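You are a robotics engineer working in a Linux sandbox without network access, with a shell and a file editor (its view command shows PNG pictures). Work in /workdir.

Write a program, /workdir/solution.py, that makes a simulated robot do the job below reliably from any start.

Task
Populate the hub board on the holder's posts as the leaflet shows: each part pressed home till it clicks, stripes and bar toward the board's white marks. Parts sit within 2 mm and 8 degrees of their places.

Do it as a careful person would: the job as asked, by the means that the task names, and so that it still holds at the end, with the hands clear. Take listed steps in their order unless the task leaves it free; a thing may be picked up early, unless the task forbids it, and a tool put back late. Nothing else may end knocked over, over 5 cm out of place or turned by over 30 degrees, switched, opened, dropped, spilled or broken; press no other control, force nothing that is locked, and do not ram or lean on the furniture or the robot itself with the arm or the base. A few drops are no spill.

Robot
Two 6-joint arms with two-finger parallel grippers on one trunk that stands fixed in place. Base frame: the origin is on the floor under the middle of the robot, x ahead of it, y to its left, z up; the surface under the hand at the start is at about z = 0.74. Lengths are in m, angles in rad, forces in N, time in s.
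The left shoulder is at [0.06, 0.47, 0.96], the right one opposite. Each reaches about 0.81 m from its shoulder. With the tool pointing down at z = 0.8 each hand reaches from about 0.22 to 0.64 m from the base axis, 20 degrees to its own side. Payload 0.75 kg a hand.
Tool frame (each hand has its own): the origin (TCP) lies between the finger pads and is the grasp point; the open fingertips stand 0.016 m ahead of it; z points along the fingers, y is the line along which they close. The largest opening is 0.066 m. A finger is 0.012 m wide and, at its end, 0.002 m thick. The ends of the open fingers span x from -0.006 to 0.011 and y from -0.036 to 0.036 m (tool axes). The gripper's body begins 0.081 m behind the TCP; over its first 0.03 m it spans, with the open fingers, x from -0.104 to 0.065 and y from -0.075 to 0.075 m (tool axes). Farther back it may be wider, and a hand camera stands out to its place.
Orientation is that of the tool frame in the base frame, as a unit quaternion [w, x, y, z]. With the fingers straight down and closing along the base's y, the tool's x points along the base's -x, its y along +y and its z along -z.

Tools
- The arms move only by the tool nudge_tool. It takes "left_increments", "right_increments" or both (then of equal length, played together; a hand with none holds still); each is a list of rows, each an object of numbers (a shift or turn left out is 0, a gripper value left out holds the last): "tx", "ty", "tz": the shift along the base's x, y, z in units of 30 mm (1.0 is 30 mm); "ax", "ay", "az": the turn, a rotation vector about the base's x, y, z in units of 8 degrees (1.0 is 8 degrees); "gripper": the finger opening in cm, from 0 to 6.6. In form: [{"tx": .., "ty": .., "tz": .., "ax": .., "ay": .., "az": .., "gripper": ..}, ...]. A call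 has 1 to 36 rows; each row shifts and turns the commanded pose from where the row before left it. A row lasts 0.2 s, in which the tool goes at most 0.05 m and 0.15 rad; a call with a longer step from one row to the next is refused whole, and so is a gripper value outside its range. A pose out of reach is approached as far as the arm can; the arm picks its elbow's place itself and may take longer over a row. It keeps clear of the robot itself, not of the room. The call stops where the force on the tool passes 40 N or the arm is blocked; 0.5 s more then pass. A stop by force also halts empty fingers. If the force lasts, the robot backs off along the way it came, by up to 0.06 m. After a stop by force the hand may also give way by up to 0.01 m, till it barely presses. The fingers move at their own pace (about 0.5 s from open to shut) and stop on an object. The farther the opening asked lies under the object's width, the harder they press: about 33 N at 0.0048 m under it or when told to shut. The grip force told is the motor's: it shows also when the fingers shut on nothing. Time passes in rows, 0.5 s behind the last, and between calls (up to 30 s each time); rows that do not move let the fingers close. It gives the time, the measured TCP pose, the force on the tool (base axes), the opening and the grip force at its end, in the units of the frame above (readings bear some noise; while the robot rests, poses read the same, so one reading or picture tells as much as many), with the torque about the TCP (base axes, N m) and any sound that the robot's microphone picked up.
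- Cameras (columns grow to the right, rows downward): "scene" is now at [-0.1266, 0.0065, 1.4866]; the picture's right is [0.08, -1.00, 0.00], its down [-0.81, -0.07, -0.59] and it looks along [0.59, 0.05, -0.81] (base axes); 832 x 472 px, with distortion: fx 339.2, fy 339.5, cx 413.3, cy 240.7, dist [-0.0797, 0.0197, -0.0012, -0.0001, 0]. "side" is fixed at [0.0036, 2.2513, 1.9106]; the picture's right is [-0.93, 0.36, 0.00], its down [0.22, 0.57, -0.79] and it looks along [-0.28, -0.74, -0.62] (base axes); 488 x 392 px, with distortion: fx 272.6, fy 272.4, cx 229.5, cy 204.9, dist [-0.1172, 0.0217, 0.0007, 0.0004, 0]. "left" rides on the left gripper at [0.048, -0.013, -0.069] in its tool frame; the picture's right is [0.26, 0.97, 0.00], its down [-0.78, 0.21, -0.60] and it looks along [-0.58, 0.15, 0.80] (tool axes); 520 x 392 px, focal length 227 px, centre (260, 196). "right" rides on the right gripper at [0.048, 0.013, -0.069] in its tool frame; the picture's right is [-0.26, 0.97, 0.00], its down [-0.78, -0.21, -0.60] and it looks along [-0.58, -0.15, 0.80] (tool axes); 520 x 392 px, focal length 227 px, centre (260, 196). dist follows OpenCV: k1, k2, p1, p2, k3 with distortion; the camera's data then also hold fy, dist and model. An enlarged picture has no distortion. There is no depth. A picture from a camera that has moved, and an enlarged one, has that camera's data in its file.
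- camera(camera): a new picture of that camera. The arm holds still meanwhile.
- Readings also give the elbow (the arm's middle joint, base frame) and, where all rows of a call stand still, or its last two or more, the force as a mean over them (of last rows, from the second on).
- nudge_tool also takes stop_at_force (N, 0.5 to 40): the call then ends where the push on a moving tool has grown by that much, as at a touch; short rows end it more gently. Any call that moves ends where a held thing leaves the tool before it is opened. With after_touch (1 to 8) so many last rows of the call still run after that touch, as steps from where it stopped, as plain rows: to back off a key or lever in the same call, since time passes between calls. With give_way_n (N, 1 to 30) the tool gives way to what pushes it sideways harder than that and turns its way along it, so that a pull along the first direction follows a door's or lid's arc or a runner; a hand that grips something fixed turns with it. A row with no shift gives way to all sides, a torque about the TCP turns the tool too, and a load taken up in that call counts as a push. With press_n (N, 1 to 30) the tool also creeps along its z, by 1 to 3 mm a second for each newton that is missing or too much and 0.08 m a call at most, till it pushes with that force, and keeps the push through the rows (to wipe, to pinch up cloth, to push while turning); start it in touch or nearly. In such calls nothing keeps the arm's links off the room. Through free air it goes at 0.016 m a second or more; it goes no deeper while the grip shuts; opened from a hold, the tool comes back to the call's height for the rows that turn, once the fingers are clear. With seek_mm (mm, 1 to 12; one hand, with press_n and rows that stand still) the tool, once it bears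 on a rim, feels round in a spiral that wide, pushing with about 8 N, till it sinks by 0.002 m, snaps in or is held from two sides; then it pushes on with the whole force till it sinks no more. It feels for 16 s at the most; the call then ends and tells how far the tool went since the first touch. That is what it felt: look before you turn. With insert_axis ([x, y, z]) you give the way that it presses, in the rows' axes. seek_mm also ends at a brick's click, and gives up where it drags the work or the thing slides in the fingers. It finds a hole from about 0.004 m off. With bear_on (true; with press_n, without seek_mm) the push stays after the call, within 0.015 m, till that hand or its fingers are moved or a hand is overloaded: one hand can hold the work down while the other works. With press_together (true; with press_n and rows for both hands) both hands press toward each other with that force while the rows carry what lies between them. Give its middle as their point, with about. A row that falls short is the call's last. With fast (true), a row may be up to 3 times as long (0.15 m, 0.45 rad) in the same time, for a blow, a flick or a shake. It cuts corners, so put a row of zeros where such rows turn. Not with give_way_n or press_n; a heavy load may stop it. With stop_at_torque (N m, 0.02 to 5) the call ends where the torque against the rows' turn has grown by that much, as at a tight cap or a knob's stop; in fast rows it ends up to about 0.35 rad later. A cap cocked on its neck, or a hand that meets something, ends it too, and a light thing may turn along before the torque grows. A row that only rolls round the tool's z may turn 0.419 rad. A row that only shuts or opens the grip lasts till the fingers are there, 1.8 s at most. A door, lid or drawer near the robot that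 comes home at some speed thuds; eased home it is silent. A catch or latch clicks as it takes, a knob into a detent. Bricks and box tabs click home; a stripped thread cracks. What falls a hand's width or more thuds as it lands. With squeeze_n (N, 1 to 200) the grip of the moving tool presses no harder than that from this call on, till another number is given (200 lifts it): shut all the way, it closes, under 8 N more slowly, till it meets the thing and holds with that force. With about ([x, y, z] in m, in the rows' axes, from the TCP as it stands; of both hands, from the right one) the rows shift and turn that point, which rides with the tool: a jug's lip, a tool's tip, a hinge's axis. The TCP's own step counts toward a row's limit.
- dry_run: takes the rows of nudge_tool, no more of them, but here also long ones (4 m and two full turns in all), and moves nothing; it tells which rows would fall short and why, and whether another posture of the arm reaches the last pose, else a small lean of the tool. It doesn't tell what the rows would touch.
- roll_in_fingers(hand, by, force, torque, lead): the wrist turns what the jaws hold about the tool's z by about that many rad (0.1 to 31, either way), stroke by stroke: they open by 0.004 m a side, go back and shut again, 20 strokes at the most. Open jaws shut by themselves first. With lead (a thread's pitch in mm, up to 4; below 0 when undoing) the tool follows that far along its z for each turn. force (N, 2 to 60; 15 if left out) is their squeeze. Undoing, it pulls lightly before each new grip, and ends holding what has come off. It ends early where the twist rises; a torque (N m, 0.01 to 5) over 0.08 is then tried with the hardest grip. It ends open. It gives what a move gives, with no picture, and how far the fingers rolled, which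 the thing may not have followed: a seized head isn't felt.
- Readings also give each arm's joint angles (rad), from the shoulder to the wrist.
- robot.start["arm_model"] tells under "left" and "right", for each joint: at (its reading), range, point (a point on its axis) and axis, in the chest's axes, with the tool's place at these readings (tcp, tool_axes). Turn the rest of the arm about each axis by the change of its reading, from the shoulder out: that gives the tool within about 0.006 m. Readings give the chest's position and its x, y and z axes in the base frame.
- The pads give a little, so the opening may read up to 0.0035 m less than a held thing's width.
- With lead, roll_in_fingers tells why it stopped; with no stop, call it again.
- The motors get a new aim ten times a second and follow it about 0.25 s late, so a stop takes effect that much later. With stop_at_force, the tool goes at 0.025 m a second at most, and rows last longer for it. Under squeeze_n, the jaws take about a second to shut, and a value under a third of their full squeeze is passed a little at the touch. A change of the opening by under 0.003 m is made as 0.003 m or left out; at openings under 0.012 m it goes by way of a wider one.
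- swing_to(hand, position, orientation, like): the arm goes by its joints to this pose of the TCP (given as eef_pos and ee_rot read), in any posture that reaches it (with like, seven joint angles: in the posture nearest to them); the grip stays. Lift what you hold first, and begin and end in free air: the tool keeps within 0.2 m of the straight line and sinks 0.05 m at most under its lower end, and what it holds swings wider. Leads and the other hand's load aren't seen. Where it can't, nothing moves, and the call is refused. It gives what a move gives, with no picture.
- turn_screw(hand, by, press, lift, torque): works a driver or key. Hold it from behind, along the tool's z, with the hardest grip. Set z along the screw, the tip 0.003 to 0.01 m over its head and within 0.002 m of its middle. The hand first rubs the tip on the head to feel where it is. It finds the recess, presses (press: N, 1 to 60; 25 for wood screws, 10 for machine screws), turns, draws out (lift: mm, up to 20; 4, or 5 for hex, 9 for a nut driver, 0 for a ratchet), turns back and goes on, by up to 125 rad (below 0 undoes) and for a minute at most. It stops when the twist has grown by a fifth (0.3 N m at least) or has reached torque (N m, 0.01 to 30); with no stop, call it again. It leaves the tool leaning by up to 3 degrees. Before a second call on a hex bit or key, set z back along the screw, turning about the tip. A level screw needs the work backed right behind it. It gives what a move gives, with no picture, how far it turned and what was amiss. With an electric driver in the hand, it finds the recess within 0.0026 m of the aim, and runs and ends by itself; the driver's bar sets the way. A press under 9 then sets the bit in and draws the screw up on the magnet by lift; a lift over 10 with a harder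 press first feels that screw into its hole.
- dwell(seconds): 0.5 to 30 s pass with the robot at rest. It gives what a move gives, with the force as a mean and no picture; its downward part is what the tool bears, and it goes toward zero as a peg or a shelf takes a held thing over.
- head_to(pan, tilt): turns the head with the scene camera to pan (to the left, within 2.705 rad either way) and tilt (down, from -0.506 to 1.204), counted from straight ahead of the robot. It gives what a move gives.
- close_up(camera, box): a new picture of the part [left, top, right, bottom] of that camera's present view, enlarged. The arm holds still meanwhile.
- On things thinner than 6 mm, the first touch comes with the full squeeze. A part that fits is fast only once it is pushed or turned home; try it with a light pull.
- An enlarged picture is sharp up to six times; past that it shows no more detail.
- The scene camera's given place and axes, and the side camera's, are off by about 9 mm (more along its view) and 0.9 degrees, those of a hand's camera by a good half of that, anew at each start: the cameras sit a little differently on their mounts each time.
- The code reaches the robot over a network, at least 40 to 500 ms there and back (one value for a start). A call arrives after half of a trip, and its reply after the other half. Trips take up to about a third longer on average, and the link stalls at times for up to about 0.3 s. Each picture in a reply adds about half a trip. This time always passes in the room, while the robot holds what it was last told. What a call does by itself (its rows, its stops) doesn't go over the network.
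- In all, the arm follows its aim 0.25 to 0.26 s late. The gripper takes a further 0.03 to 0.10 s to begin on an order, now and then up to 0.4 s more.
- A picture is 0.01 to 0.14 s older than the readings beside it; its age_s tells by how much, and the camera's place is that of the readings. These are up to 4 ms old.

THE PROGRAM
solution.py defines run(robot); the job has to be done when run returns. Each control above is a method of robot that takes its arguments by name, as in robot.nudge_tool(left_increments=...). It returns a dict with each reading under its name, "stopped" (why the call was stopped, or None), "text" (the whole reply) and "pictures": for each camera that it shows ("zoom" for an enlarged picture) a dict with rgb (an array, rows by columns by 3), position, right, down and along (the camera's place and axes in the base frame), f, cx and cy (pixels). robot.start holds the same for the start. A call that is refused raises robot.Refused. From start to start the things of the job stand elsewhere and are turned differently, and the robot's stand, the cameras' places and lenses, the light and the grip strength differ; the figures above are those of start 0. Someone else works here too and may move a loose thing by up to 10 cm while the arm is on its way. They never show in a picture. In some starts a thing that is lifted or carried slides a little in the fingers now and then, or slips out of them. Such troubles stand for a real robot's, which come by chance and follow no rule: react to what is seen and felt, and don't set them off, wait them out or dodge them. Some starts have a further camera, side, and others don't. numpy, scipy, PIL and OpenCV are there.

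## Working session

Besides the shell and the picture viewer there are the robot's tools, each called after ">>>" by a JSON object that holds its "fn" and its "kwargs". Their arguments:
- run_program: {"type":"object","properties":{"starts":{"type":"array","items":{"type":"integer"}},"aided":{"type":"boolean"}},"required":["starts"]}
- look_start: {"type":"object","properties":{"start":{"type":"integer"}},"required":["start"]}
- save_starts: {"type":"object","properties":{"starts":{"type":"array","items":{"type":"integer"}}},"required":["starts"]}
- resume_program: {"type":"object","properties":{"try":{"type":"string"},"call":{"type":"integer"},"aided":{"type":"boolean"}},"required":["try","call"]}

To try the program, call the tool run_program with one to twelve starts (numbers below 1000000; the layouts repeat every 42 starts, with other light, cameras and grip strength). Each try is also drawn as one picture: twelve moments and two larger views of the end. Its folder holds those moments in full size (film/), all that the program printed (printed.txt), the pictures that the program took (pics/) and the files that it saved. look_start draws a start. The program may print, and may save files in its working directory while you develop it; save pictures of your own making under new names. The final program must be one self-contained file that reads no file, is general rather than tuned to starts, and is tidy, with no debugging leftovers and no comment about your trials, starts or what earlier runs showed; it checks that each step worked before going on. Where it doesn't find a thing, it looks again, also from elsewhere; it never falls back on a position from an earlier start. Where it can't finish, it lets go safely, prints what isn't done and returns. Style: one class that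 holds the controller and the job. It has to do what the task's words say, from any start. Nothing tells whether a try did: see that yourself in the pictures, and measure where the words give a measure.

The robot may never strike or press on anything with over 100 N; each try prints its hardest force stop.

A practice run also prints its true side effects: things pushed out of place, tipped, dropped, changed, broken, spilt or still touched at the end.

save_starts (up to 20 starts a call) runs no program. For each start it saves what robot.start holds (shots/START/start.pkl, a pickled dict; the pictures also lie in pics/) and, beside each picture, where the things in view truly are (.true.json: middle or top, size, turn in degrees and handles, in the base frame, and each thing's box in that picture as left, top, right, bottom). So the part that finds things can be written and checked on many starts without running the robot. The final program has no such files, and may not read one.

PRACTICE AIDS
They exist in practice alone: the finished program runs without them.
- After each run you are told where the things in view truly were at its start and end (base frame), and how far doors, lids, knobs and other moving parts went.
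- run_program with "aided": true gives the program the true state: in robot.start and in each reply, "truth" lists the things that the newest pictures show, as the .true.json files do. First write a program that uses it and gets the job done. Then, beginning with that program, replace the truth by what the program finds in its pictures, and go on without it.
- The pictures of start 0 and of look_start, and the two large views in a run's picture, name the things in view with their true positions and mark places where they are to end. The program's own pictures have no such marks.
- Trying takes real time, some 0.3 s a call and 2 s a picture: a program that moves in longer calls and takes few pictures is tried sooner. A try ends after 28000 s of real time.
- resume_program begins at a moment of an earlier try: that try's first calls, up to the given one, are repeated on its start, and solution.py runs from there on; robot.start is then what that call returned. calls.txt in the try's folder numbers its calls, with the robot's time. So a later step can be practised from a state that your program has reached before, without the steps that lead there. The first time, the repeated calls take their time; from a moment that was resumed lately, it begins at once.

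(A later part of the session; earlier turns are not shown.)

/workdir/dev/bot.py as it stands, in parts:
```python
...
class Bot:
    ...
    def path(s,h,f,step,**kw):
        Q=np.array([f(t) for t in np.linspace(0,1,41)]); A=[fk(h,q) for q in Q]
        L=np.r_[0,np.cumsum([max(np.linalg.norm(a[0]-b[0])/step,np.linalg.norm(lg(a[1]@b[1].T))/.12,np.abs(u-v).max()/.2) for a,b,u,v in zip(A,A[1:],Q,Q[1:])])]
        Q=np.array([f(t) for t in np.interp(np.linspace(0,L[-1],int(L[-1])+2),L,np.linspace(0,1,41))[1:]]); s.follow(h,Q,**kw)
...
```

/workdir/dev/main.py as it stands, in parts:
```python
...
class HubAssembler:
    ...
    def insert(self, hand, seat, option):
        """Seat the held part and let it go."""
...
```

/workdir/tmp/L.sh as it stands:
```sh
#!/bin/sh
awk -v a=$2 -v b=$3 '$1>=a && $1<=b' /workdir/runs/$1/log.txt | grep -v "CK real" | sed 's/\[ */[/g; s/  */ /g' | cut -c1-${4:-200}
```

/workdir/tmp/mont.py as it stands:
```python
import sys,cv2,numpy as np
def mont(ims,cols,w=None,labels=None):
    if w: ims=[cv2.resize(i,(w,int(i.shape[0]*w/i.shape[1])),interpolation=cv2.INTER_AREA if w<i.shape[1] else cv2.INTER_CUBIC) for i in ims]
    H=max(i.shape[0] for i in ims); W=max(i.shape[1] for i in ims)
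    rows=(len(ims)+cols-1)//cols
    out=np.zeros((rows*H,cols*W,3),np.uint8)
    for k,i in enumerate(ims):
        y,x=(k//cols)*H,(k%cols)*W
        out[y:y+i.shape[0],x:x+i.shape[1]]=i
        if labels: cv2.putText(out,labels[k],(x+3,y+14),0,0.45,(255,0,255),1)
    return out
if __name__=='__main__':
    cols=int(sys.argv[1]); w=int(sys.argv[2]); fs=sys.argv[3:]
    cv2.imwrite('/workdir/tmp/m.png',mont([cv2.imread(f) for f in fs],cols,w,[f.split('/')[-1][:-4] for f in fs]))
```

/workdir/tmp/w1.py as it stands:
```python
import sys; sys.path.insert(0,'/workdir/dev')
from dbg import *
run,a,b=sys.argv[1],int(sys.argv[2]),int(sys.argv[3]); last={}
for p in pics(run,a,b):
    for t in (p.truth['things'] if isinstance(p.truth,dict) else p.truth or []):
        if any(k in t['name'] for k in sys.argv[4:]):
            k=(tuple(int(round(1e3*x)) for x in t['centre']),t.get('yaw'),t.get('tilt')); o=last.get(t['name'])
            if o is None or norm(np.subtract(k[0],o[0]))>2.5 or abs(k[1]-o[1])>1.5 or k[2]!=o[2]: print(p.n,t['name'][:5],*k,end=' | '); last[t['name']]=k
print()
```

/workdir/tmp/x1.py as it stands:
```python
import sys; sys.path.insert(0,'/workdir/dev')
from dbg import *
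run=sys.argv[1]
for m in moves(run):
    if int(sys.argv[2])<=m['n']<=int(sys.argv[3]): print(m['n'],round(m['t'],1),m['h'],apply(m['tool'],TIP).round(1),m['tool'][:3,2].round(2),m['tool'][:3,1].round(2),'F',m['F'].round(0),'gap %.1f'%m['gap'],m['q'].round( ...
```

```bash
cd /workdir && tmp/L.sh 041_start11 825 875 230; python3 tmp/x1.py 041_start11 845 856
```

```text
825 t1870 hold l small_cap True views 2 share 0.71 len 131 d [0.13 -0.04 0.7 ] rot [0.03 0.04 0.02] mid [1.88 -0.13 18.92] gap 6.2 bite [11.46 0. ]
825 t1870 board d [-0.19 0.95 -0.83] [-0.94 1.32 -4.85] share 0.62 | tips [3.41 0.57 7.68] rot [0.04 -0.05 0.01]
826 t1873 settle l 1.1 -0.5,-0.4,-0.2
828 t1877 feel 1.7,-0.8,-0.3/1/8N -0.4,0.2,-2.8/7/3N
831 t1878 hold l small_cap True views 2 share 0.65 len 127 d [-0.05 -0.1 -0.07] rot [0.01 -0.01 0. ] mid [1.83 -0.23 18.85] gap 6.2 bite [11.68 0. ]
831 t1878 board d [-0.5 0.2 0.15] [0.12 1.07 -2.22] share 0.56 | tips [-0.14 -0.41 -2.67] rot [-0. 0. 0.01]
835 t1883 TEXT heard: snap
836 t1884 press way 2.7 -0.0,0.4,-0.4/4N -0.0,0.5,-0.7/10N 0.0,0.4,-0.8/11N 0.3,0.4,-1.8/14N 0.1,0.6,-1.4/-0N
838 t1888 inserted True 8
838 t1888 STAGE ('small_cap', -14, -4) {}
838 t1888 PICK left small_cap [344. 151. 754.] cost 16.7 own 6.7 tilt 0 hz -0.00 w 7.8 3.0 bite [18.57 0. ]
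840 t1896 last fit 0.72
844 t1903 settle l 1.3 -1.1,0.2,-0.7 0.5,0.9,-0.9 -0.4,0.2,-0.7
852 t1923 TEXT stopped in row 9 (left hand): the force on the tool passed its limit at 41 N (the readings are from after the stop); the commanded pose is now the measured one
852 t1923 settle l 0.9 1.4,-0.1,6.0 -2.4,0.7,-1.8 2.2,-2.1,5.0 -2.2,1.9,-2.0 1.8,-0.9,5.7 2.1,-1.5,4.9 1.3,-0.8,4.5 0.3,-0.8,6.3
852 t1923 closed gap 12.5 for 7.8 err [-0.8 0.23 -6.29] [-0. 0. -0.]
852 t1923 TROUBLE the left arm fell short: stopped in row 9 (left hand): the force on the tool passed its limit at 41 N (the readings are from after the stop); the commanded pose is now the measured one
858 t1932 examine [345. 148. 754.] small_cap [343.3 150.5 753.7] [0.99 0.17 -0. ] beside 0.10 small_cap:62/0.71 crystal:11/0.40 large_cap:8/0.26
858 t1932 PICK left small_cap [343. 151. 754.] cost 18.2 own 8.7 tilt 0 hz -0.00 w 7.8 3.0 bite [6.55 0. ]
860 t1940 last fit 0.70
862 t1943 settle l 1.3 -0.1,-0.8,0.2
863 t1945 settle l 0.9 -0.1,0.1,0.3
864 t1946 closed gap 6.7 for 7.8 err [-0.42 0.2 -0.45] [0. -0. -0.]
866 t1949 hold l small_cap True views 1 share 0.78 len 100 d [-0.13 -0.62 -0.35] rot [-0.02 0.01 -0. ] mid [9.21 -0.62 13.86] gap 6.7 bite [5.36 0. ]
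866 t1949 HANDOVER from left cost 6.6 offer 6.1 at [419. 58. 800.] w 7.8
873 t1964 hold l small_cap True views 2 share 0.79 len 153 d [-0.08 0.11 0.23] rot [-0.01 -0.01 -0.01] mid [9.13 -0.51 14.09] gap 6.7 bite [4.95 0. ]
873 t1964 last fit 0.79
845 1905.1 left [345.6 145.9 757.4] [ 0. -0. -1.] [0.99 0.16 0.  ] F [-2.  4. 19.] gap 10.8 [ 0.88  0.58  1.74 -0.06  0.75 -0.5 ]
846 1907.5 left [341.8 146.7 749.6] [-0.    0.01 -1.  ] [ 0.99  0.15 -0.  ] F [-4.  6. 12.] gap 11.3 [ 0.89  0.6   1.74 -0.06  0.74 -0.51]
847 1910.1 left [346.4 143.9 756.4] [ 0.01 -0.01 -1.  ] [0.99 0.16 0.01] F [-4.  6. 23.] gap 10.8 [ 0.89  0.59  1.74 -0.06  0.74 -0.5 ]
848 1912.5 left [342.1 147.9 749.4] [-0.01  0.01 -1.  ] [ 0.99  0.16 -0.01] F [-5.  6. 16.] gap 10.6 [ 0.89  0.6   1.74 -0.06  0.75 -0.51]
849 1915.1 left [346.  145.1 757.1] [ 0.01 -0.01 -1.  ] [0.99 0.15 0.01] F [-5.  6. 29.] gap 10.1 [ 0.89  0.58  1.75 -0.06  0.74 -0.5 ]
850 1917.5 left [346.3 144.5 756.2] [ 0. -0. -1.] [0.99 0.15 0.  ] F [-6.  7. 28.] gap 10.3 [ 0.89  0.59  1.73 -0.06  0.75 -0.51]
851 1919.9 left [345.5 145.1 755.9] [-0.   -0.01 -1.  ] [ 0.99  0.16 -0.  ] F [-6.  7. 33.] gap 10.1 [ 0.88  0.59  1.74 -0.05  0.75 -0.51]
852 1922.7 left [344.6 145.2 757.6] [ 0.  0. -1.] [0.99 0.16 0.  ] F [-2.  2.  4.] gap 12.5 [ 0.89  0.59  1.73 -0.06  0.76 -0.5 ]
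853 1924.7 left [345.2 145.4 783.6] [ 0.  0. -1.] [0.99 0.15 0.  ] F [ 0. -0. -7.] gap 9.4 [ 0.89  0.53  1.73 -0.06  0.83 -0.51]
854 1927.0 left [325.3 148.1 876. ] [ 0.14  0.15 -0.98] [0.95 0.27 0.17] F [ 0. -2. -6.] gap 66.0 [ 1.02  0.36  1.68 -0.27  1.11 -0.15]
```

```bash
cd /workdir && tmp/L.sh 041_start24 2010 2075 230; python3 tmp/x1.py 041_start24 2040 2066; python3 tmp/w1.py 041_start24 1900 2100 "hub board" holder
```

```text
2018 t4403 holder [508.9 8.8 753. ] h-87 0.8990789695751208
2018 t4403 board d [0.29 0.3 0. ] [0. 0. -0.69] share 0.34 | tips [283. -73.21 62.18] rot [0.43 -0.47 1.41]
2018 t4403 TROUBLE the board is not where it was
2020 t4405 hold r usb True views 1 share 0.73 len 69 d [-0.13 0.01 0.13] rot [-0. -0. 0.] mid [-3.6 -0.6 17.14] gap 5.0 bite [55.74 0.68]
2020 t4405 INSERT right ('usb', 14, -42) cost 0.7 tilt 34 q3 1.21 travel 9.0
2030 t4423 holder [508.7 9.1 753. ] h-87 0.9315839459730084
2030 t4423 board d [-0.33 -0.22 0. ] [0. 0. 1.25] share 0.33 | tips [283.8 -73.5 60.88] rot [0.42 -0.48 1.41]
2030 t4423 TROUBLE the board is not where it was
2032 t4425 hold r usb True views 1 share 0.76 len 69 d [-0.08 0. 0.02] rot [-0. -0. -0.] mid [-3.68 -0.6 17.15] gap 5.0 bite [54.92 0.71]
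2032 t4425 INSERT right ('usb', 14, -42) cost 0.7 tilt 34 q3 1.21 travel 9.0
2038 t4435 hold r usb True views 2 share 0.52 len 140 d [0.99 0.01 0.19] rot [0.01 0.21 0.02] mid [-2.69 -0.59 17.34] gap 5.0 bite [56.95 1.75]
2038 t4435 board d [-0.18 -0.26 0.11] [0.38 -4.31 2.29] share 0.47 | tips [-3.13 0.78 4.89] rot [-0.01 0.21 -0. ]
2042 t4445 settle r 1.1 -1.3,-1.2,-1.6 0.6,0.4,1.9 0.2,0.6,0.9 0.6,-0.3,0.8
2047 t4455 feel 0.9,-1.0,0.4/-1/9N 0.8,0.4,0.1/-2/8N 0.4,-0.3,0.1/-1/10N 0.4,-0.4,0.1/-3/10N -1.0,0.0,-2.7/-2/7N
2051 t4459 hold r usb True views 2 share 0.66 len 133 d [-0.27 0.21 -0.33] rot [-0.08 -0.15 0.02] mid [-2.96 -0.38 17.01] gap 5.0 bite [61.53 0.79]
2051 t4459 board d [0.45 0.25 0.33] [-0.26 -5.79 -4.31] share 0.44 | tips [0.74 -0.18 -2.35] rot [0.06 -0.15 -0.06]
2061 t4470 TEXT stopped in row 2 (right hand): the force on the tool passed its limit at 40 N (the readings are from after the stop); the commanded pose is now the measured one
2061 t4470 press way 2.9 -0.5,-1.2,-0.5/6N -0.3,-1.3,-0.9/10N -0.1,-1.5,-1.3/13N 0.0,-1.4,-1.3/18N 0.1,-1.3,-1.4/22N 0.0,-1.3,-1.3/22N 0.1,-1.5,-1.4/27N 0.4,-1.6,-1.6/30N 0.4,-1.7,-1.8/32N 0.3,-1.7,-2.2/4N
2061 t4470 TROUBLE the right arm fell short: stopped in row 2 (right hand): the force on the tool passed its limit at 40 N (the readings are from after the stop); the commanded pose is now the measured one
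2064 t4474 hold r usb True views 1 share 0.86 len 66 d [-0.77 -0.61 1.43] rot [0.06 0.11 0.01] mid [-3.73 -0.99 18.44] gap 5.0 bite [37.56 2.1 ]
2064 t4474 INSERT right ('usb', 14, -42) cost 1.8 tilt 24 q3 1.04 travel 9.0
2073 t4490 holder [505.5 7.7 753. ] h-88 0.62010441187623
2073 t4490 board d [1.05 -3.29 -0.45] [-0.16 10.1 -2.81] share 0.13 | tips [281.41 -68.05 61.59] rot [0.32 -0.32 1.4 ]
2073 t4490 TROUBLE the board is not where it was
2075 t4491 hold r usb True views 1 share 0.63 len 76 d [1.64 0.13 1.8 ] rot [0.02 0.24 -0.01] mid [-2.08 -0.86 20.24] gap 5.0 bite [30.55 2.58]
2075 t4491 INSERT right ('usb', 14, -42) cost 4.2 tilt 12 q3 0.81 travel 9.0
2040 4440.8 right [468.   -0.8 785.6] [ 0.07  0.37 -0.92] [1.   0.01 0.08] F [1. 2. 4.] gap 5.0 [0.8  0.93 1.03 0.19 0.91 2.18]
2041 4443.0 right [467.5  -0.7 784.7] [ 0.07  0.38 -0.92] [1.   0.01 0.08] F [3. 2. 2.] gap 5.0 [0.79 0.93 1.03 0.2  0.91 2.17]
2042 4445.2 right [467.9  -1.5 784.5] [ 0.07  0.38 -0.92] [1.   0.01 0.08] F [2. 0. 4.] gap 5.0 [0.79 0.93 1.03 0.19 0.91 2.17]
2043 4446.8 right [468.3  -2.2 781.9] [ 0.07  0.37 -0.93] [1.   0.01 0.08] F [-4. -6.  9.] gap 5.0 [0.79 0.94 1.02 0.19 0.91 2.17]
2044 4448.6 right [468.2  -0.9 781.7] [ 0.07  0.38 -0.92] [1.   0.01 0.08] F [-5. -6.  8.] gap 5.0 [0.79 0.94 1.03 0.19 0.9  2.17]
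2045 4450.6 right [467.8  -1.5 781.6] [ 0.07  0.37 -0.93] [1.   0.01 0.08] F [-4. -6. 10.] gap 5.0 [0.8  0.94 1.02 0.19 0.91 2.17]
2046 4452.7 right [467.8  -1.7 781.6] [ 0.07  0.37 -0.92] [1.   0.01 0.08] F [ -8. -10.  10.] gap 5.0 [0.8  0.93 1.03 0.19 0.9  2.17]
2047 4454.9 right [466.4  -1.2 778.8] [ 0.07  0.37 -0.93] [1.   0.01 0.08] F [-6. -9.  7.] gap 5.0 [0.8  0.94 1.03 0.19 0.9  2.18]
2048 4456.3 right [466.3  -1.4 779. ] [ 0.07  0.37 -0.93] [1.   0.01 0.08] F [-5. -5. -2.] gap 5.0 [0.8  0.94 1.02 0.18 0.91 2.18]
2049 4459.0 left [481.7  94.8 833.1] [-0.25 -0.86 -0.45] [ 0.24  0.4  -0.88] F [-8.  3.  4.] gap 66.0 [ 0.41  0.9   1.27  1.19  1.2  -0.68]
2052 4461.2 right [466.2  -1.5 778.6] [ 0.07  0.36 -0.93] [1.   0.01 0.07] F [-8. -9.  6.] gap 5.0 [0.8  0.94 1.02 0.18 0.91 2.19]
2053 4462.2 right [466.4  -1.7 778.3] [ 0.07  0.36 -0.93] [1.   0.01 0.08] F [ 5.  3. 10.] gap 5.0 [0.8  0.94 1.02 0.18 0.91 2.19]
2054 4463.2 right [466.6  -1.8 777.8] [ 0.07  0.36 -0.93] [1.   0.01 0.07] F [-6. -6. 13.] gap 5.0 [0.8  0.95 1.01 0.18 0.92 2.19]
2055 4464.2 right [466.8  -1.8 777.8] [ 0.07  0.36 -0.93] [1.   0.01 0.07] F [ 4.  3. 18.] gap 5.0 [0.8  0.95 1.01 0.18 0.92 2.19]
2056 4465.2 right [466.8  -1.7 777.8] [ 0.07  0.36 -0.93] [1.   0.01 0.07] F [-3. -5. 22.] gap 5.0 [0.8  0.95 1.01 0.18 0.92 2.19]
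2057 4466.2 right [466.8  -1.7 777.9] [ 0.07  0.36 -0.93] [1.   0.01 0.07] F [-8. -9. 22.] gap 5.0 [0.8  0.95 1.01 0.18 0.92 2.19]
2058 4467.2 right [466.8  -1.9 777.7] [ 0.07  0.36 -0.93] [1.   0.   0.07] F [-2. -4. 27.] gap 5.0 [0.8  0.95 1.01 0.17 0.92 2.2 ]
2059 4468.2 right [467.1  -1.9 777.5] [ 0.07  0.36 -0.93] [1.   0.   0.07] F [ 3.  0. 30.] gap 5.0 [0.8  0.95 1.01 0.17 0.92 2.19]
2060 4469.2 right [467.2  -2.1 777.3] [ 0.07  0.36 -0.93] [1.   0.   0.07] F [-3. -6. 32.] gap 5.0 [0.8  0.95 1.01 0.17 0.92 2.2 ]
2061 4470.5 right [467.   -2.1 776.9] [ 0.07  0.36 -0.93] [1.   0.   0.07] F [-0. -2.  4.] gap 5.0 [0.8  0.95 1.01 0.17 0.92 2.2 ]
2062 4471.9 right [467.3  -2.  777.4] [ 0.07  0.36 -0.93] [1.   0.   0.07] F [-1. -2.  2.] gap 5.0 [0.8  0.95 1.01 0.17 0.92 2.2 ]
2063 4474.0 right [465.4  -3.6 800.3] [ 0.06  0.35 -0.93] [1.   0.   0.07] F [ 1.  1. -7.] gap 5.0 [0.8  0.91 1.   0.16 0.97 2.22]
2065 4476.3 right [468.   -1.4 809.7] [ 0.05  0.41 -0.91] [1.   0.04 0.08] F [-3. -3.  2.] gap 5.0 [0.78 0.89 1.04 0.24 0.94 2.1 ]
2066 4478.7 right [468.1  -0.8 789.7] [ 0.04  0.41 -0.91] [1.   0.05 0.07] F [-4. -4.  3.] gap 5.0 [0.78 0.92 1.03 0.26 0.92 2.09]
1903 large (512, -1, 772) -88.0 0 | 2050 large (511, 0, 773) -88.0 1 | 2064 large (514, -12, 770) -101.0 10 | 
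```

```bash
cd /workdir && for r in runs/041_* runs/040_*; do awk -v r=$r '/ INSERT /{k=$5} /heard: snap/{s=1} / press way/{ if(!s) print r, $1, k, $5, $(NF-2), $(NF-1), "|", last; n++; s=0} /board d/{last=$0; sub(/.*share/,"",last); gsub(/  */," ",last)} END{print r, "presses", n}' $r/log.txt; done | cut -c6-200; grep -h " TROUBLE" runs/041_*/log.txt | cut -d' ' -f4- | cut -c1-60 | sort | uniq -c | sort -rn
```

```text
041_start0 presses 15
041_start10 presses 16
041_start11 presses 17
041_start2 presses 16
041_start24 2061 ('usb', 2.9 0.4,-1.6,-1.6/30N 0.4,-1.7,-1.8/32N |  0.44 | tips [ 0.74 -0.18 -2.35] rot [ 0.06 -0.15 -0.06]
041_start24 presses 13
041_start31 1439 ('usb', 4.0 -0.2,0.0,-0.1/33N -0.5,0.2,-0.3/36N |  0.44 | tips [-0.2 0.05 -1.34] rot [0. 0. 0.]
041_start31 1513 ('usb', 4.1 -0.3,-0.5,0.1/34N -0.6,-0.5,0.0/37N |  0.44 | tips [ 0.28 0.19 -1.29] rot [ 0.01 -0.01 -0. ]
041_start31 1614 ('usb', 4.0 -0.5,-0.1,0.3/34N -0.5,-0.1,0.4/36N |  0.47 | tips [-0.1 -0.24 -1.31] rot [ 0. -0.01 0. ]
041_start31 1657 ('usb', 3.9 -0.3,0.2,0.2/33N -0.3,0.2,0.2/36N |  0.46 | tips [ 0.52 -0.09 -1.43] rot [-0.01 -0. -0.01]
041_start31 1708 ('usb', 4.0 -0.1,0.1,0.1/35N -0.5,0.1,-1.0/37N |  0.45 | tips [-0.18 -0.14 -1.39] rot [ 0.02 -0.01 0.01]
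041_start31 1736 ('usb', 4.0 -0.5,0.1,0.2/35N -0.5,0.2,-0.0/36N |  0.45 | tips [-0.32 -0.02 -1.33] rot [ 0.02 -0.01 0.02]
041_start31 1852 ('usb', 4.1 -0.2,-0.3,-0.2/33N -0.1,-0.2,-0.3/36N |  0.45 | tips [-0.31 -0.05 -1.26] rot [ 0. -0. 0.01]
041_start31 1939 ('usb', 4.1 -1.0,0.6,0.0/35N -1.2,0.6,-0.1/36N |  0.51 | tips [ 0.35 0.32 -1.25] rot [ 0.02 -0.01 0.02]
041_start31 presses 24
041_start33 549 ('fuse', 2.9 -0.7,0.2,-1.9/31N -0.6,1.4,-4.7/32N |  0.63 | tips [ 0.36 -0.09 -2.43] rot [-0.02 0.04 -0.02]
041_start33 1639 ('usb', 1.5 1.5,-0.7,-1.4/23N 1.7,-0.6,-1.6/25N |  0.42 | tips [-0.08 -0.15 -3.88] rot [ 0. -0.01 0. ]
041_start33 1667 ('usb', 1.0 1.4,-0.4,-0.7/24N 1.7,-0.3,-1.8/25N |  0.44 | tips [-0.17 -0.79 -4.37] rot [-0. -0.01 0. ]
041_start33 presses 19
041_start7 presses 12
040_start0 presses 8
040_start10 presses 16
040_start11 presses 3
040_start2 presses 1
040_start24 presses 1
040_start31 presses 15
040_start33 presses 4
040_start7 presses 16
    214 the board is not where it was
     13 no crystal is within reach
      3 the right fingers missed
      3 a usb does not go into its holes
      3 a fuse does not go into its holes
      2 the right arm fell short: stopped in row 2 (right hand): the
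      2 the left fingers missed
      2 a small_cap does not go into its holes
      2 a host does not go into its holes
      2 a fuse cannot be handed over as it is held
      2 a crystal is not where it was
      2 a chip cannot be handed over as it is held
      1 the right arm fell short: stopped in row 5 (right hand): the
      1 the left arm fell short: stopped in row 9 (left hand): the f
      1 the left arm fell short: stopped in row 3 (right hand): the 
      1 the left arm fell short: stopped in row 3 (left hand): the h
      1 the held small_cap is not made out
      1 a jack is not where it was
```

```bash
cd /workdir && tmp/L.sh 041_start31 1420 1530 250 | grep -v "holder\|settle"; echo; tmp/L.sh 041_start33 535 575 250; echo;  tmp/L.sh 041_start33 1610 1700 250 | grep -v "holder\|settle"; python3 tmp/w1.py 041_start33 1500 1800 "hub board" holder
```

```text
1423 t3153 feel 0.9,-0.8,-1.2/8/9N 0.5,0.2,-1.2/6/4N -0.2,-0.2,-1.4/6/6N -0.8,-1.6,-0.4/7/8N -0.6,0.1,-0.2/3/7N -0.5,-0.4,-1.2/6/7N 1.9,-0.5,-0.4/10/10N -0.5,-0.1,-1.3/2/6N
1427 t3158 hold l usb True views 2 share 0.70 len 143 d [-0.04 -0.02 -0.2 ] rot [0. 0. 0.] mid [8.39 -0.2 18.34] gap 4.9 bite [50.77 0.19]
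1427 t3158 board d [-0.12 -0.08 0. ] [0.04 -0.35 -3.08] share 0.44 | tips [-0.2 0.05 -1.34] rot [0. 0. 0.]
1439 t3172 press way 4.0 -0.3,-0.2,0.2/7N -0.5,-0.1,0.3/8N -0.4,-0.0,0.3/12N -0.5,0.0,0.3/16N -0.4,-0.0,0.2/21N -0.4,0.1,0.2/22N -0.2,0.1,0.1/26N -0.1,0.1,0.1/29N -0.1,0.1,0.0/32N -0.2,0.0,-0.1/33N -0.5,0.2,-0.3/36N -1.2,1.1,-0.6/-4N
1442 t3173 hold l usb True views 2 share 0.70 len 144 d [-0.47 0.02 -0.47] rot [0. -0.01 0. ] mid [7.92 -0.18 17.87] gap 4.9 bite [58.93 0.39]
1442 t3173 board d [-0.89 -0.81 -0. ] [0.65 -0.04 -9.7 ] share 0.46 | tips [-0.33 -0.03 -1.33] rot [0.01 -0.01 0.02]
1446 t3177 hold l usb True views 2 share 0.68 len 145 d [0.02 -0.02 -0.21] rot [-0. 0.02 -0.01] mid [7.94 -0.2 17.66] gap 4.9 bite [61.13 0.45]
1446 t3177 board d [-0.29 -0.15 0.23] [-0.05 -0.11 0.44] share 0.59 | tips [-1.99 -0.28 5.84] rot [0.01 0.01 0.02]
1456 t3199 feel 1.0,0.0,-0.3/5/8N -0.3,-0.5,-1.4/-0/6N -1.1,1.4,-0.3/-2/7N -0.2,-0.1,-0.4/5/9N -0.4,-0.3,-1.5/-3/8N -0.4,-0.2,-1.5/1/7N 2.2,-1.6,-0.6/-0/8N -1.0,0.0,-1.7/-4/8N
1459 t3201 hold l usb True views 2 share 0.70 len 145 d [0.03 0.07 -0.19] rot [-0.01 0. -0. ] mid [7.97 -0.13 17.47] gap 4.9 bite [62.87 0.38]
1459 t3201 board d [-0.21 -0.27 -0.21] [0.37 0.07 -7.46] share 0.51 | tips [-0.34 -0.45 -0.97] rot [-0. 0. 0.01]
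1469 t3223 feel -0.5,-0.8,-1.3/0/6N 4.1,-0.2,-0.1/2/8N 0.3,1.0,-0.2/3/8N -0.2,-0.2,-1.3/-2/6N 1.4,0.2,-0.3/5/7N -0.6,0.1,-0.2/6/9N 0.1,-0.3,-1.3/4/8N -1.3,-1.8,-0.3/3/7N
1473 t3226 hold l usb True views 2 share 0.66 len 144 d [-0.08 -0. -0.17] rot [-0. 0.02 -0. ] mid [7.89 -0.13 17.3 ] gap 4.9 bite [64.62 0.52]
1473 t3226 board d [0.45 0. -0.17] [-0.08 0.09 1.75] share 0.61 | tips [0.64 -1.96 0.06] rot [-0. 0.01 0. ]
1486 t3255 feel 2.2,-0.7,0.1/6/10N -0.8,0.8,-0.1/3/11N 0.5,-0.1,-1.1/6/7N 0.5,-1.2,-1.1/6/8N 1.7,0.3,-0.1/8/8N -0.6,-0.8,-1.1/6/7N -0.4,-0.3,-1.2/6/7N -1.1,0.6,-0.1/3/8N
1489 t3257 hold l usb True views 2 share 0.70 len 144 d [0.03 0.01 -0.25] rot [0. 0.01 -0. ] mid [7.92 -0.13 17.05] gap 4.9 bite [67.59 0.49]
1489 t3257 board d [0.04 0.06 0.11] [0.11 0.42 0.02] share 0.58 | tips [-1.07 -1.61 -0.21] rot [-0.01 0. 0. ]
1498 t3277 feel 1.0,-0.6,-1.1/2/8N -2.1,-0.3,-0.1/-3/8N 0.9,0.9,0.0/4/8N 1.0,0.6,-0.0/6/10N 0.1,0.9,-0.1/2/8N 0.3,1.0,-0.1/2/7N -0.4,0.5,-0.0/5/7N 0.2,-1.1,-1.0/2/6N
1501 t3278 hold l usb True views 2 share 0.70 len 144 d [0.04 0.01 -0.01] rot [-0. 0. 0.] mid [7.96 -0.12 17.05] gap 4.9 bite [67.51 0.46]
1501 t3278 board d [0.11 0.14 0.04] [-0.28 -0.66 4.88] share 0.44 | tips [0.28 0.19 -1.29] rot [0.01 -0.01 -0. ]
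1513 t3292 press way 4.1 -0.3,-0.6,0.3/7N -0.5,-0.3,0.2/8N -0.5,-0.3,0.2/12N -0.5,-0.3,0.2/17N -0.4,-0.4,0.2/21N -0.6,-0.4,0.3/22N -0.4,-0.4,0.2/28N -0.2,-0.4,0.2/31N -0.2,-0.4,0.2/34N -0.3,-0.5,0.1/34N -0.6,-0.5,0.0/37N -1.0,0.3,-0.3/-3N
1513 t3292 TROUBLE a usb does not go into its holes
1517 t3298 hold l usb True views 1 share 0.73 len 73 d [-0.17 -0.04 0.03] rot [0. 0.05 -0. ] mid [7.79 -0.16 17.08] gap 4.9 bite [67.4 0.96]
1517 t3298 INSERT left ('usb', 42, -42) cost 0.8 tilt 37 q3 1.31 travel 9.0
1522 t3304 hold l usb True views 2 share 0.72 len 145 d [-0.24 0.07 0.08] rot [-0. -0.04 0. ] mid [7.55 -0.09 17.16] gap 4.9 bite [67.96 0.88]
1522 t3304 board d [-0.11 -0.21 -0.2 ] [0.22 1.79 -5.02] share 0.6 | tips [1.12 1.72 4.8 ] rot [0.01 -0.05 0. ]

537 t1292 hold l fuse True views 2 share 0.57 len 44 d [0.43 -0.1 -0.15] rot [-0. 0.04 0.01] mid [-3.39 0.3 18.08] gap 3.1 bite [10.83 0.2 ]
537 t1292 board d [-0.1 0.15 -0.02] [-0.49 -0.4 -0.47] share 0.63 | tips [0.36 -0.09 -2.43] rot [-0.02 0.04 -0.02]
549 t1305 press way 2.9 -0.2,-0.3,-0.5/5N -0.1,-0.2,-0.7/8N -0.2,-0.1,-0.8/11N -0.3,-0.1,-0.9/14N -0.6,-0.1,-1.1/17N -0.6,-0.0,-1.2/19N -0.8,0.0,-1.4/23N -0.7,0.0,-1.5/24N -0.7,0.1,-1.5/29N -0.7,0.2,-1.9/31N -0.6,1.4,-4.7/32N -0.6,1.1,-3.8/-2N
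552 t1307 hold l fuse True views 2 share 0.49 len 57 d [3.02 -0.04 -1.9 ] rot [0.03 0.04 0.01] mid [-0.37 0.26 16.18] gap 3.1 bite [37.82 0.36]
552 t1307 board d [-0.24 -0.53 -0.15] [0.18 0.54 -0.98] share 0.64 | tips [-0.05 -0.21 -2.62] rot [-0.05 0.08 -0. ]
556 t1310 hold l fuse True views 2 share 0.59 len 62 d [1.83 -0.06 1.88] rot [0.03 0.43 -0.02] mid [1.46 0.2 18.06] gap 3.1 bite [29.03 0.13]
556 t1310 board d [-0.1 0.13 0.27] [-0.29 -0.26 0.06] share 0.64 | tips [-5.03 1.39 5.28] rot [-0.04 0.52 0.02]
559 t1318 settle l 1.1 -0.9,0.3,1.2 0.0,-0.2,-1.5 -0.8,0.2,0.4
561 t1322 feel 0.9,-0.6,-1.2/3/6N 0.1,0.4,-2.9/0/4N
564 t1323 hold l fuse True views 2 share 0.57 len 64 d [-0.96 0.24 -2.08] rot [-0.08 -0.26 0.01] mid [0.5 0.44 15.97] gap 3.1 bite [42.8 0.21]
564 t1323 board d [0.25 0.19 -0.13] [-0. -0.35 -5.12] share 0.64 | tips [4.12 0.69 -0.95] rot [0.06 -0.26 -0.03]
569 t1336 settle l 1.1 -0.1,0.2,1.9 0.7,-0.0,1.0 -0.1,0.6,-0.9 -0.6,1.2,-0.8 0.6,0.1,1.4

1615 t3488 hold r usb True views 2 share 0.60 len 138 d [0.62 0.18 -0.65] rot [-0.02 0.02 0.03] mid [-4.55 -0.41 16.35] gap 5.0 bite [56.04 0.77]
1615 t3488 board d [0.13 0.07 0.13] [0.02 1.27 1.21] share 0.51 | tips [-2.35 1.79 7.84] rot [0. 0.03 -0.04]
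1618 t3495 feel -0.2,0.6,-4.3/-3/4N
1621 t3497 hold r usb True views 2 share 0.59 len 141 d [0.12 -0.06 -0.13] rot [-0.01 0.01 0. ] mid [-4.43 -0.46 16.21] gap 5.0 bite [58.79 0.8 ]
1621 t3497 board d [-0.07 -0.42 -0.09] [-0.21 1.4 -0.32] share 0.45 | tips [-2.51 -0.68 -2.87] rot [-0. 0.01 -0.01]
1625 t3500 hold r usb True views 2 share 0.60 len 133 d [0.19 0.02 -0.02] rot [-0. -0. 0.] mid [-4.24 -0.44 16.2 ] gap 5.0 bite [61.08 0.7 ]
1625 t3500 board d [0.05 0.13 -0.03] [0.39 -0.67 0.79] share 0.54 | tips [-2.41 -1.64 2.93] rot [-0. 0.02 -0.02]
1628 t3508 feel 0.6,-0.4,-3.7/4/4N
1631 t3509 hold r usb True views 2 share 0.58 len 132 d [-0.37 -0.07 -0.03] rot [0. -0.01 0. ] mid [-4.61 -0.51 16.17] gap 5.0 bite [57.58 0.82]
1631 t3509 board d [0.32 -0.11 -0.09] [-0.4 1.39 -2.34] share 0.42 | tips [-0.08 -0.15 -3.88] rot [0. -0.01 0. ]
1639 t3518 press way 1.5 1.3,-0.5,-0.3/7N 1.2,-0.6,-0.4/10N 1.2,-0.6,-0.5/12N 1.1,-0.5,-0.8/16N 1.2,-0.9,-1.3/20N 1.5,-0.7,-1.4/23N 1.7,-0.6,-1.6/25N 3.5,1.1,4.4/0N
1643 t3520 hold r usb True views 2 share 0.69 len 133 d [0.39 0.08 -0.2 ] rot [0. 0.01 -0.01] mid [-4.22 -0.43 15.97] gap 5.0 bite [63.43 0.7 ]
1643 t3520 board d [-0.55 0.41 0.04] [-0.19 0.04 2.24] share 0.47 | tips [-2.69 3.54 2.67] rot [0.02 -0. 0.01]
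1645 t3525 feel -0.1,0.8,-3.5/-0/3N
1648 t3526 hold r usb True views 2 share 0.62 len 134 d [-0.15 0.01 0.08] rot [-0. -0. 0.] mid [-4.37 -0.43 16.05] gap 5.0 bite [61.16 0.73]
1648 t3526 board d [0.11 -0.47 0.19] [-0.54 0.85 -0.82] share 0.45 | tips [-1.79 -0.77 -4.34] rot [0. -0. -0.]
1652 t3530 hold r usb True views 2 share 0.61 len 132 d [0.15 0.01 -0.02] rot [-0. 0. 0.] mid [-4.22 -0.42 16.03] gap 5.0 bite [62.97 0.68]
1652 t3530 board d [-0.11 0.27 -0.05] [0.45 -0.98 0.68] share 0.48 | tips [-0.94 -1.16 1.42] rot [0. -0. -0.01]
1656 t3539 feel -0.1,-0.7,-4.4/-2/5N
1659 t3540 hold r usb True views 2 share 0.62 len 132 d [0.02 0.01 -0.05] rot [0. -0.01 0. ] mid [-4.2 -0.41 15.98] gap 5.0 bite [63.7 0.65]
1659 t3540 board d [0.24 0.01 -0.06] [0.23 -1.41 -2.09] share 0.44 | tips [-0.17 -0.79 -4.37] rot [-0. -0.01 0. ]
1667 t3549 press way 1.0 1.0,-0.7,-0.2/9N 0.9,-0.7,-0.3/12N 1.1,-0.5,-0.3/14N 1.2,-0.6,-0.5/17N 1.2,-0.7,-0.6/21N 1.4,-0.4,-0.7/24N 1.7,-0.3,-1.8/25N 1.3,-1.0,-0.8/-0N
1670 t3551 hold r usb True views 2 share 0.61 len 131 d [0.94 -0.06 -0.97] rot [0.01 0.03 -0.01] mid [-3.26 -0.47 15.01] gap 5.0 bite [82.5 0.6]
1670 t3551 board d [-0.07 -0.1 0.09] [0.53 -0.98 -1.81] share 0.41 | tips [-0.45 -0.42 -4.04] rot [-0. 0.02 0.01]
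1672 t3555 inserted True 17
1672 t3555 STAGE ('usb', -42, -42) {}
1672 t3555 PICK right usb [602. -190. 743.] cost 12.8 own 2.8 tilt 30 hz -0.50 w 14.25 9.0 bite [13.64 2.02]
1674 t3560 last fit 0.80
1679 t3568 closed gap 13.0 for 14.2 err [0.43 0.06 -0.21] [-0. -0.01 -0. ]
1681 t3570 hold r usb True views 1 share 0.74 len 120 d [-1.5 -0.21 -0.38] rot [0. 0.01 0.01] mid [2.03 -0.21 18.01] gap 13.0 bite [6.1 2.39]
1681 t3570 PUT right
1691 t3603 examine [369. 2. 753.] usb [369.6 6.7 753.1] [0. -1. -0.] beside 0.01 usb:70/0.75
1691 t3603 PICK left usb [370. 7. 753.] cost 4.1 own 3.2 tilt 50 hz -0.77 w 14.25 9.0 bite [9.48 1.68]
1694 t3615 last fit 0.84
1699 t3624 closed gap 13.0 for 14.2 err [-0.02 0.11 -0.22] [0. -0. -0.]
1500 large (519, 47, 772) -90.0 0 | 
```

```bash
cd /workdir && python3 - <<'E'
import sys; sys.path.insert(0,'/workdir/dev')
from dbg import *
ims=[cv2.imread(f) for f in ('runs/041_start31/f1427_hold.jpg','runs/041_start33/f1631_hold.jpg')]
cv2.imwrite('tmp/m.png',np.hstack(ims))
E
```

```text
(no output)
```

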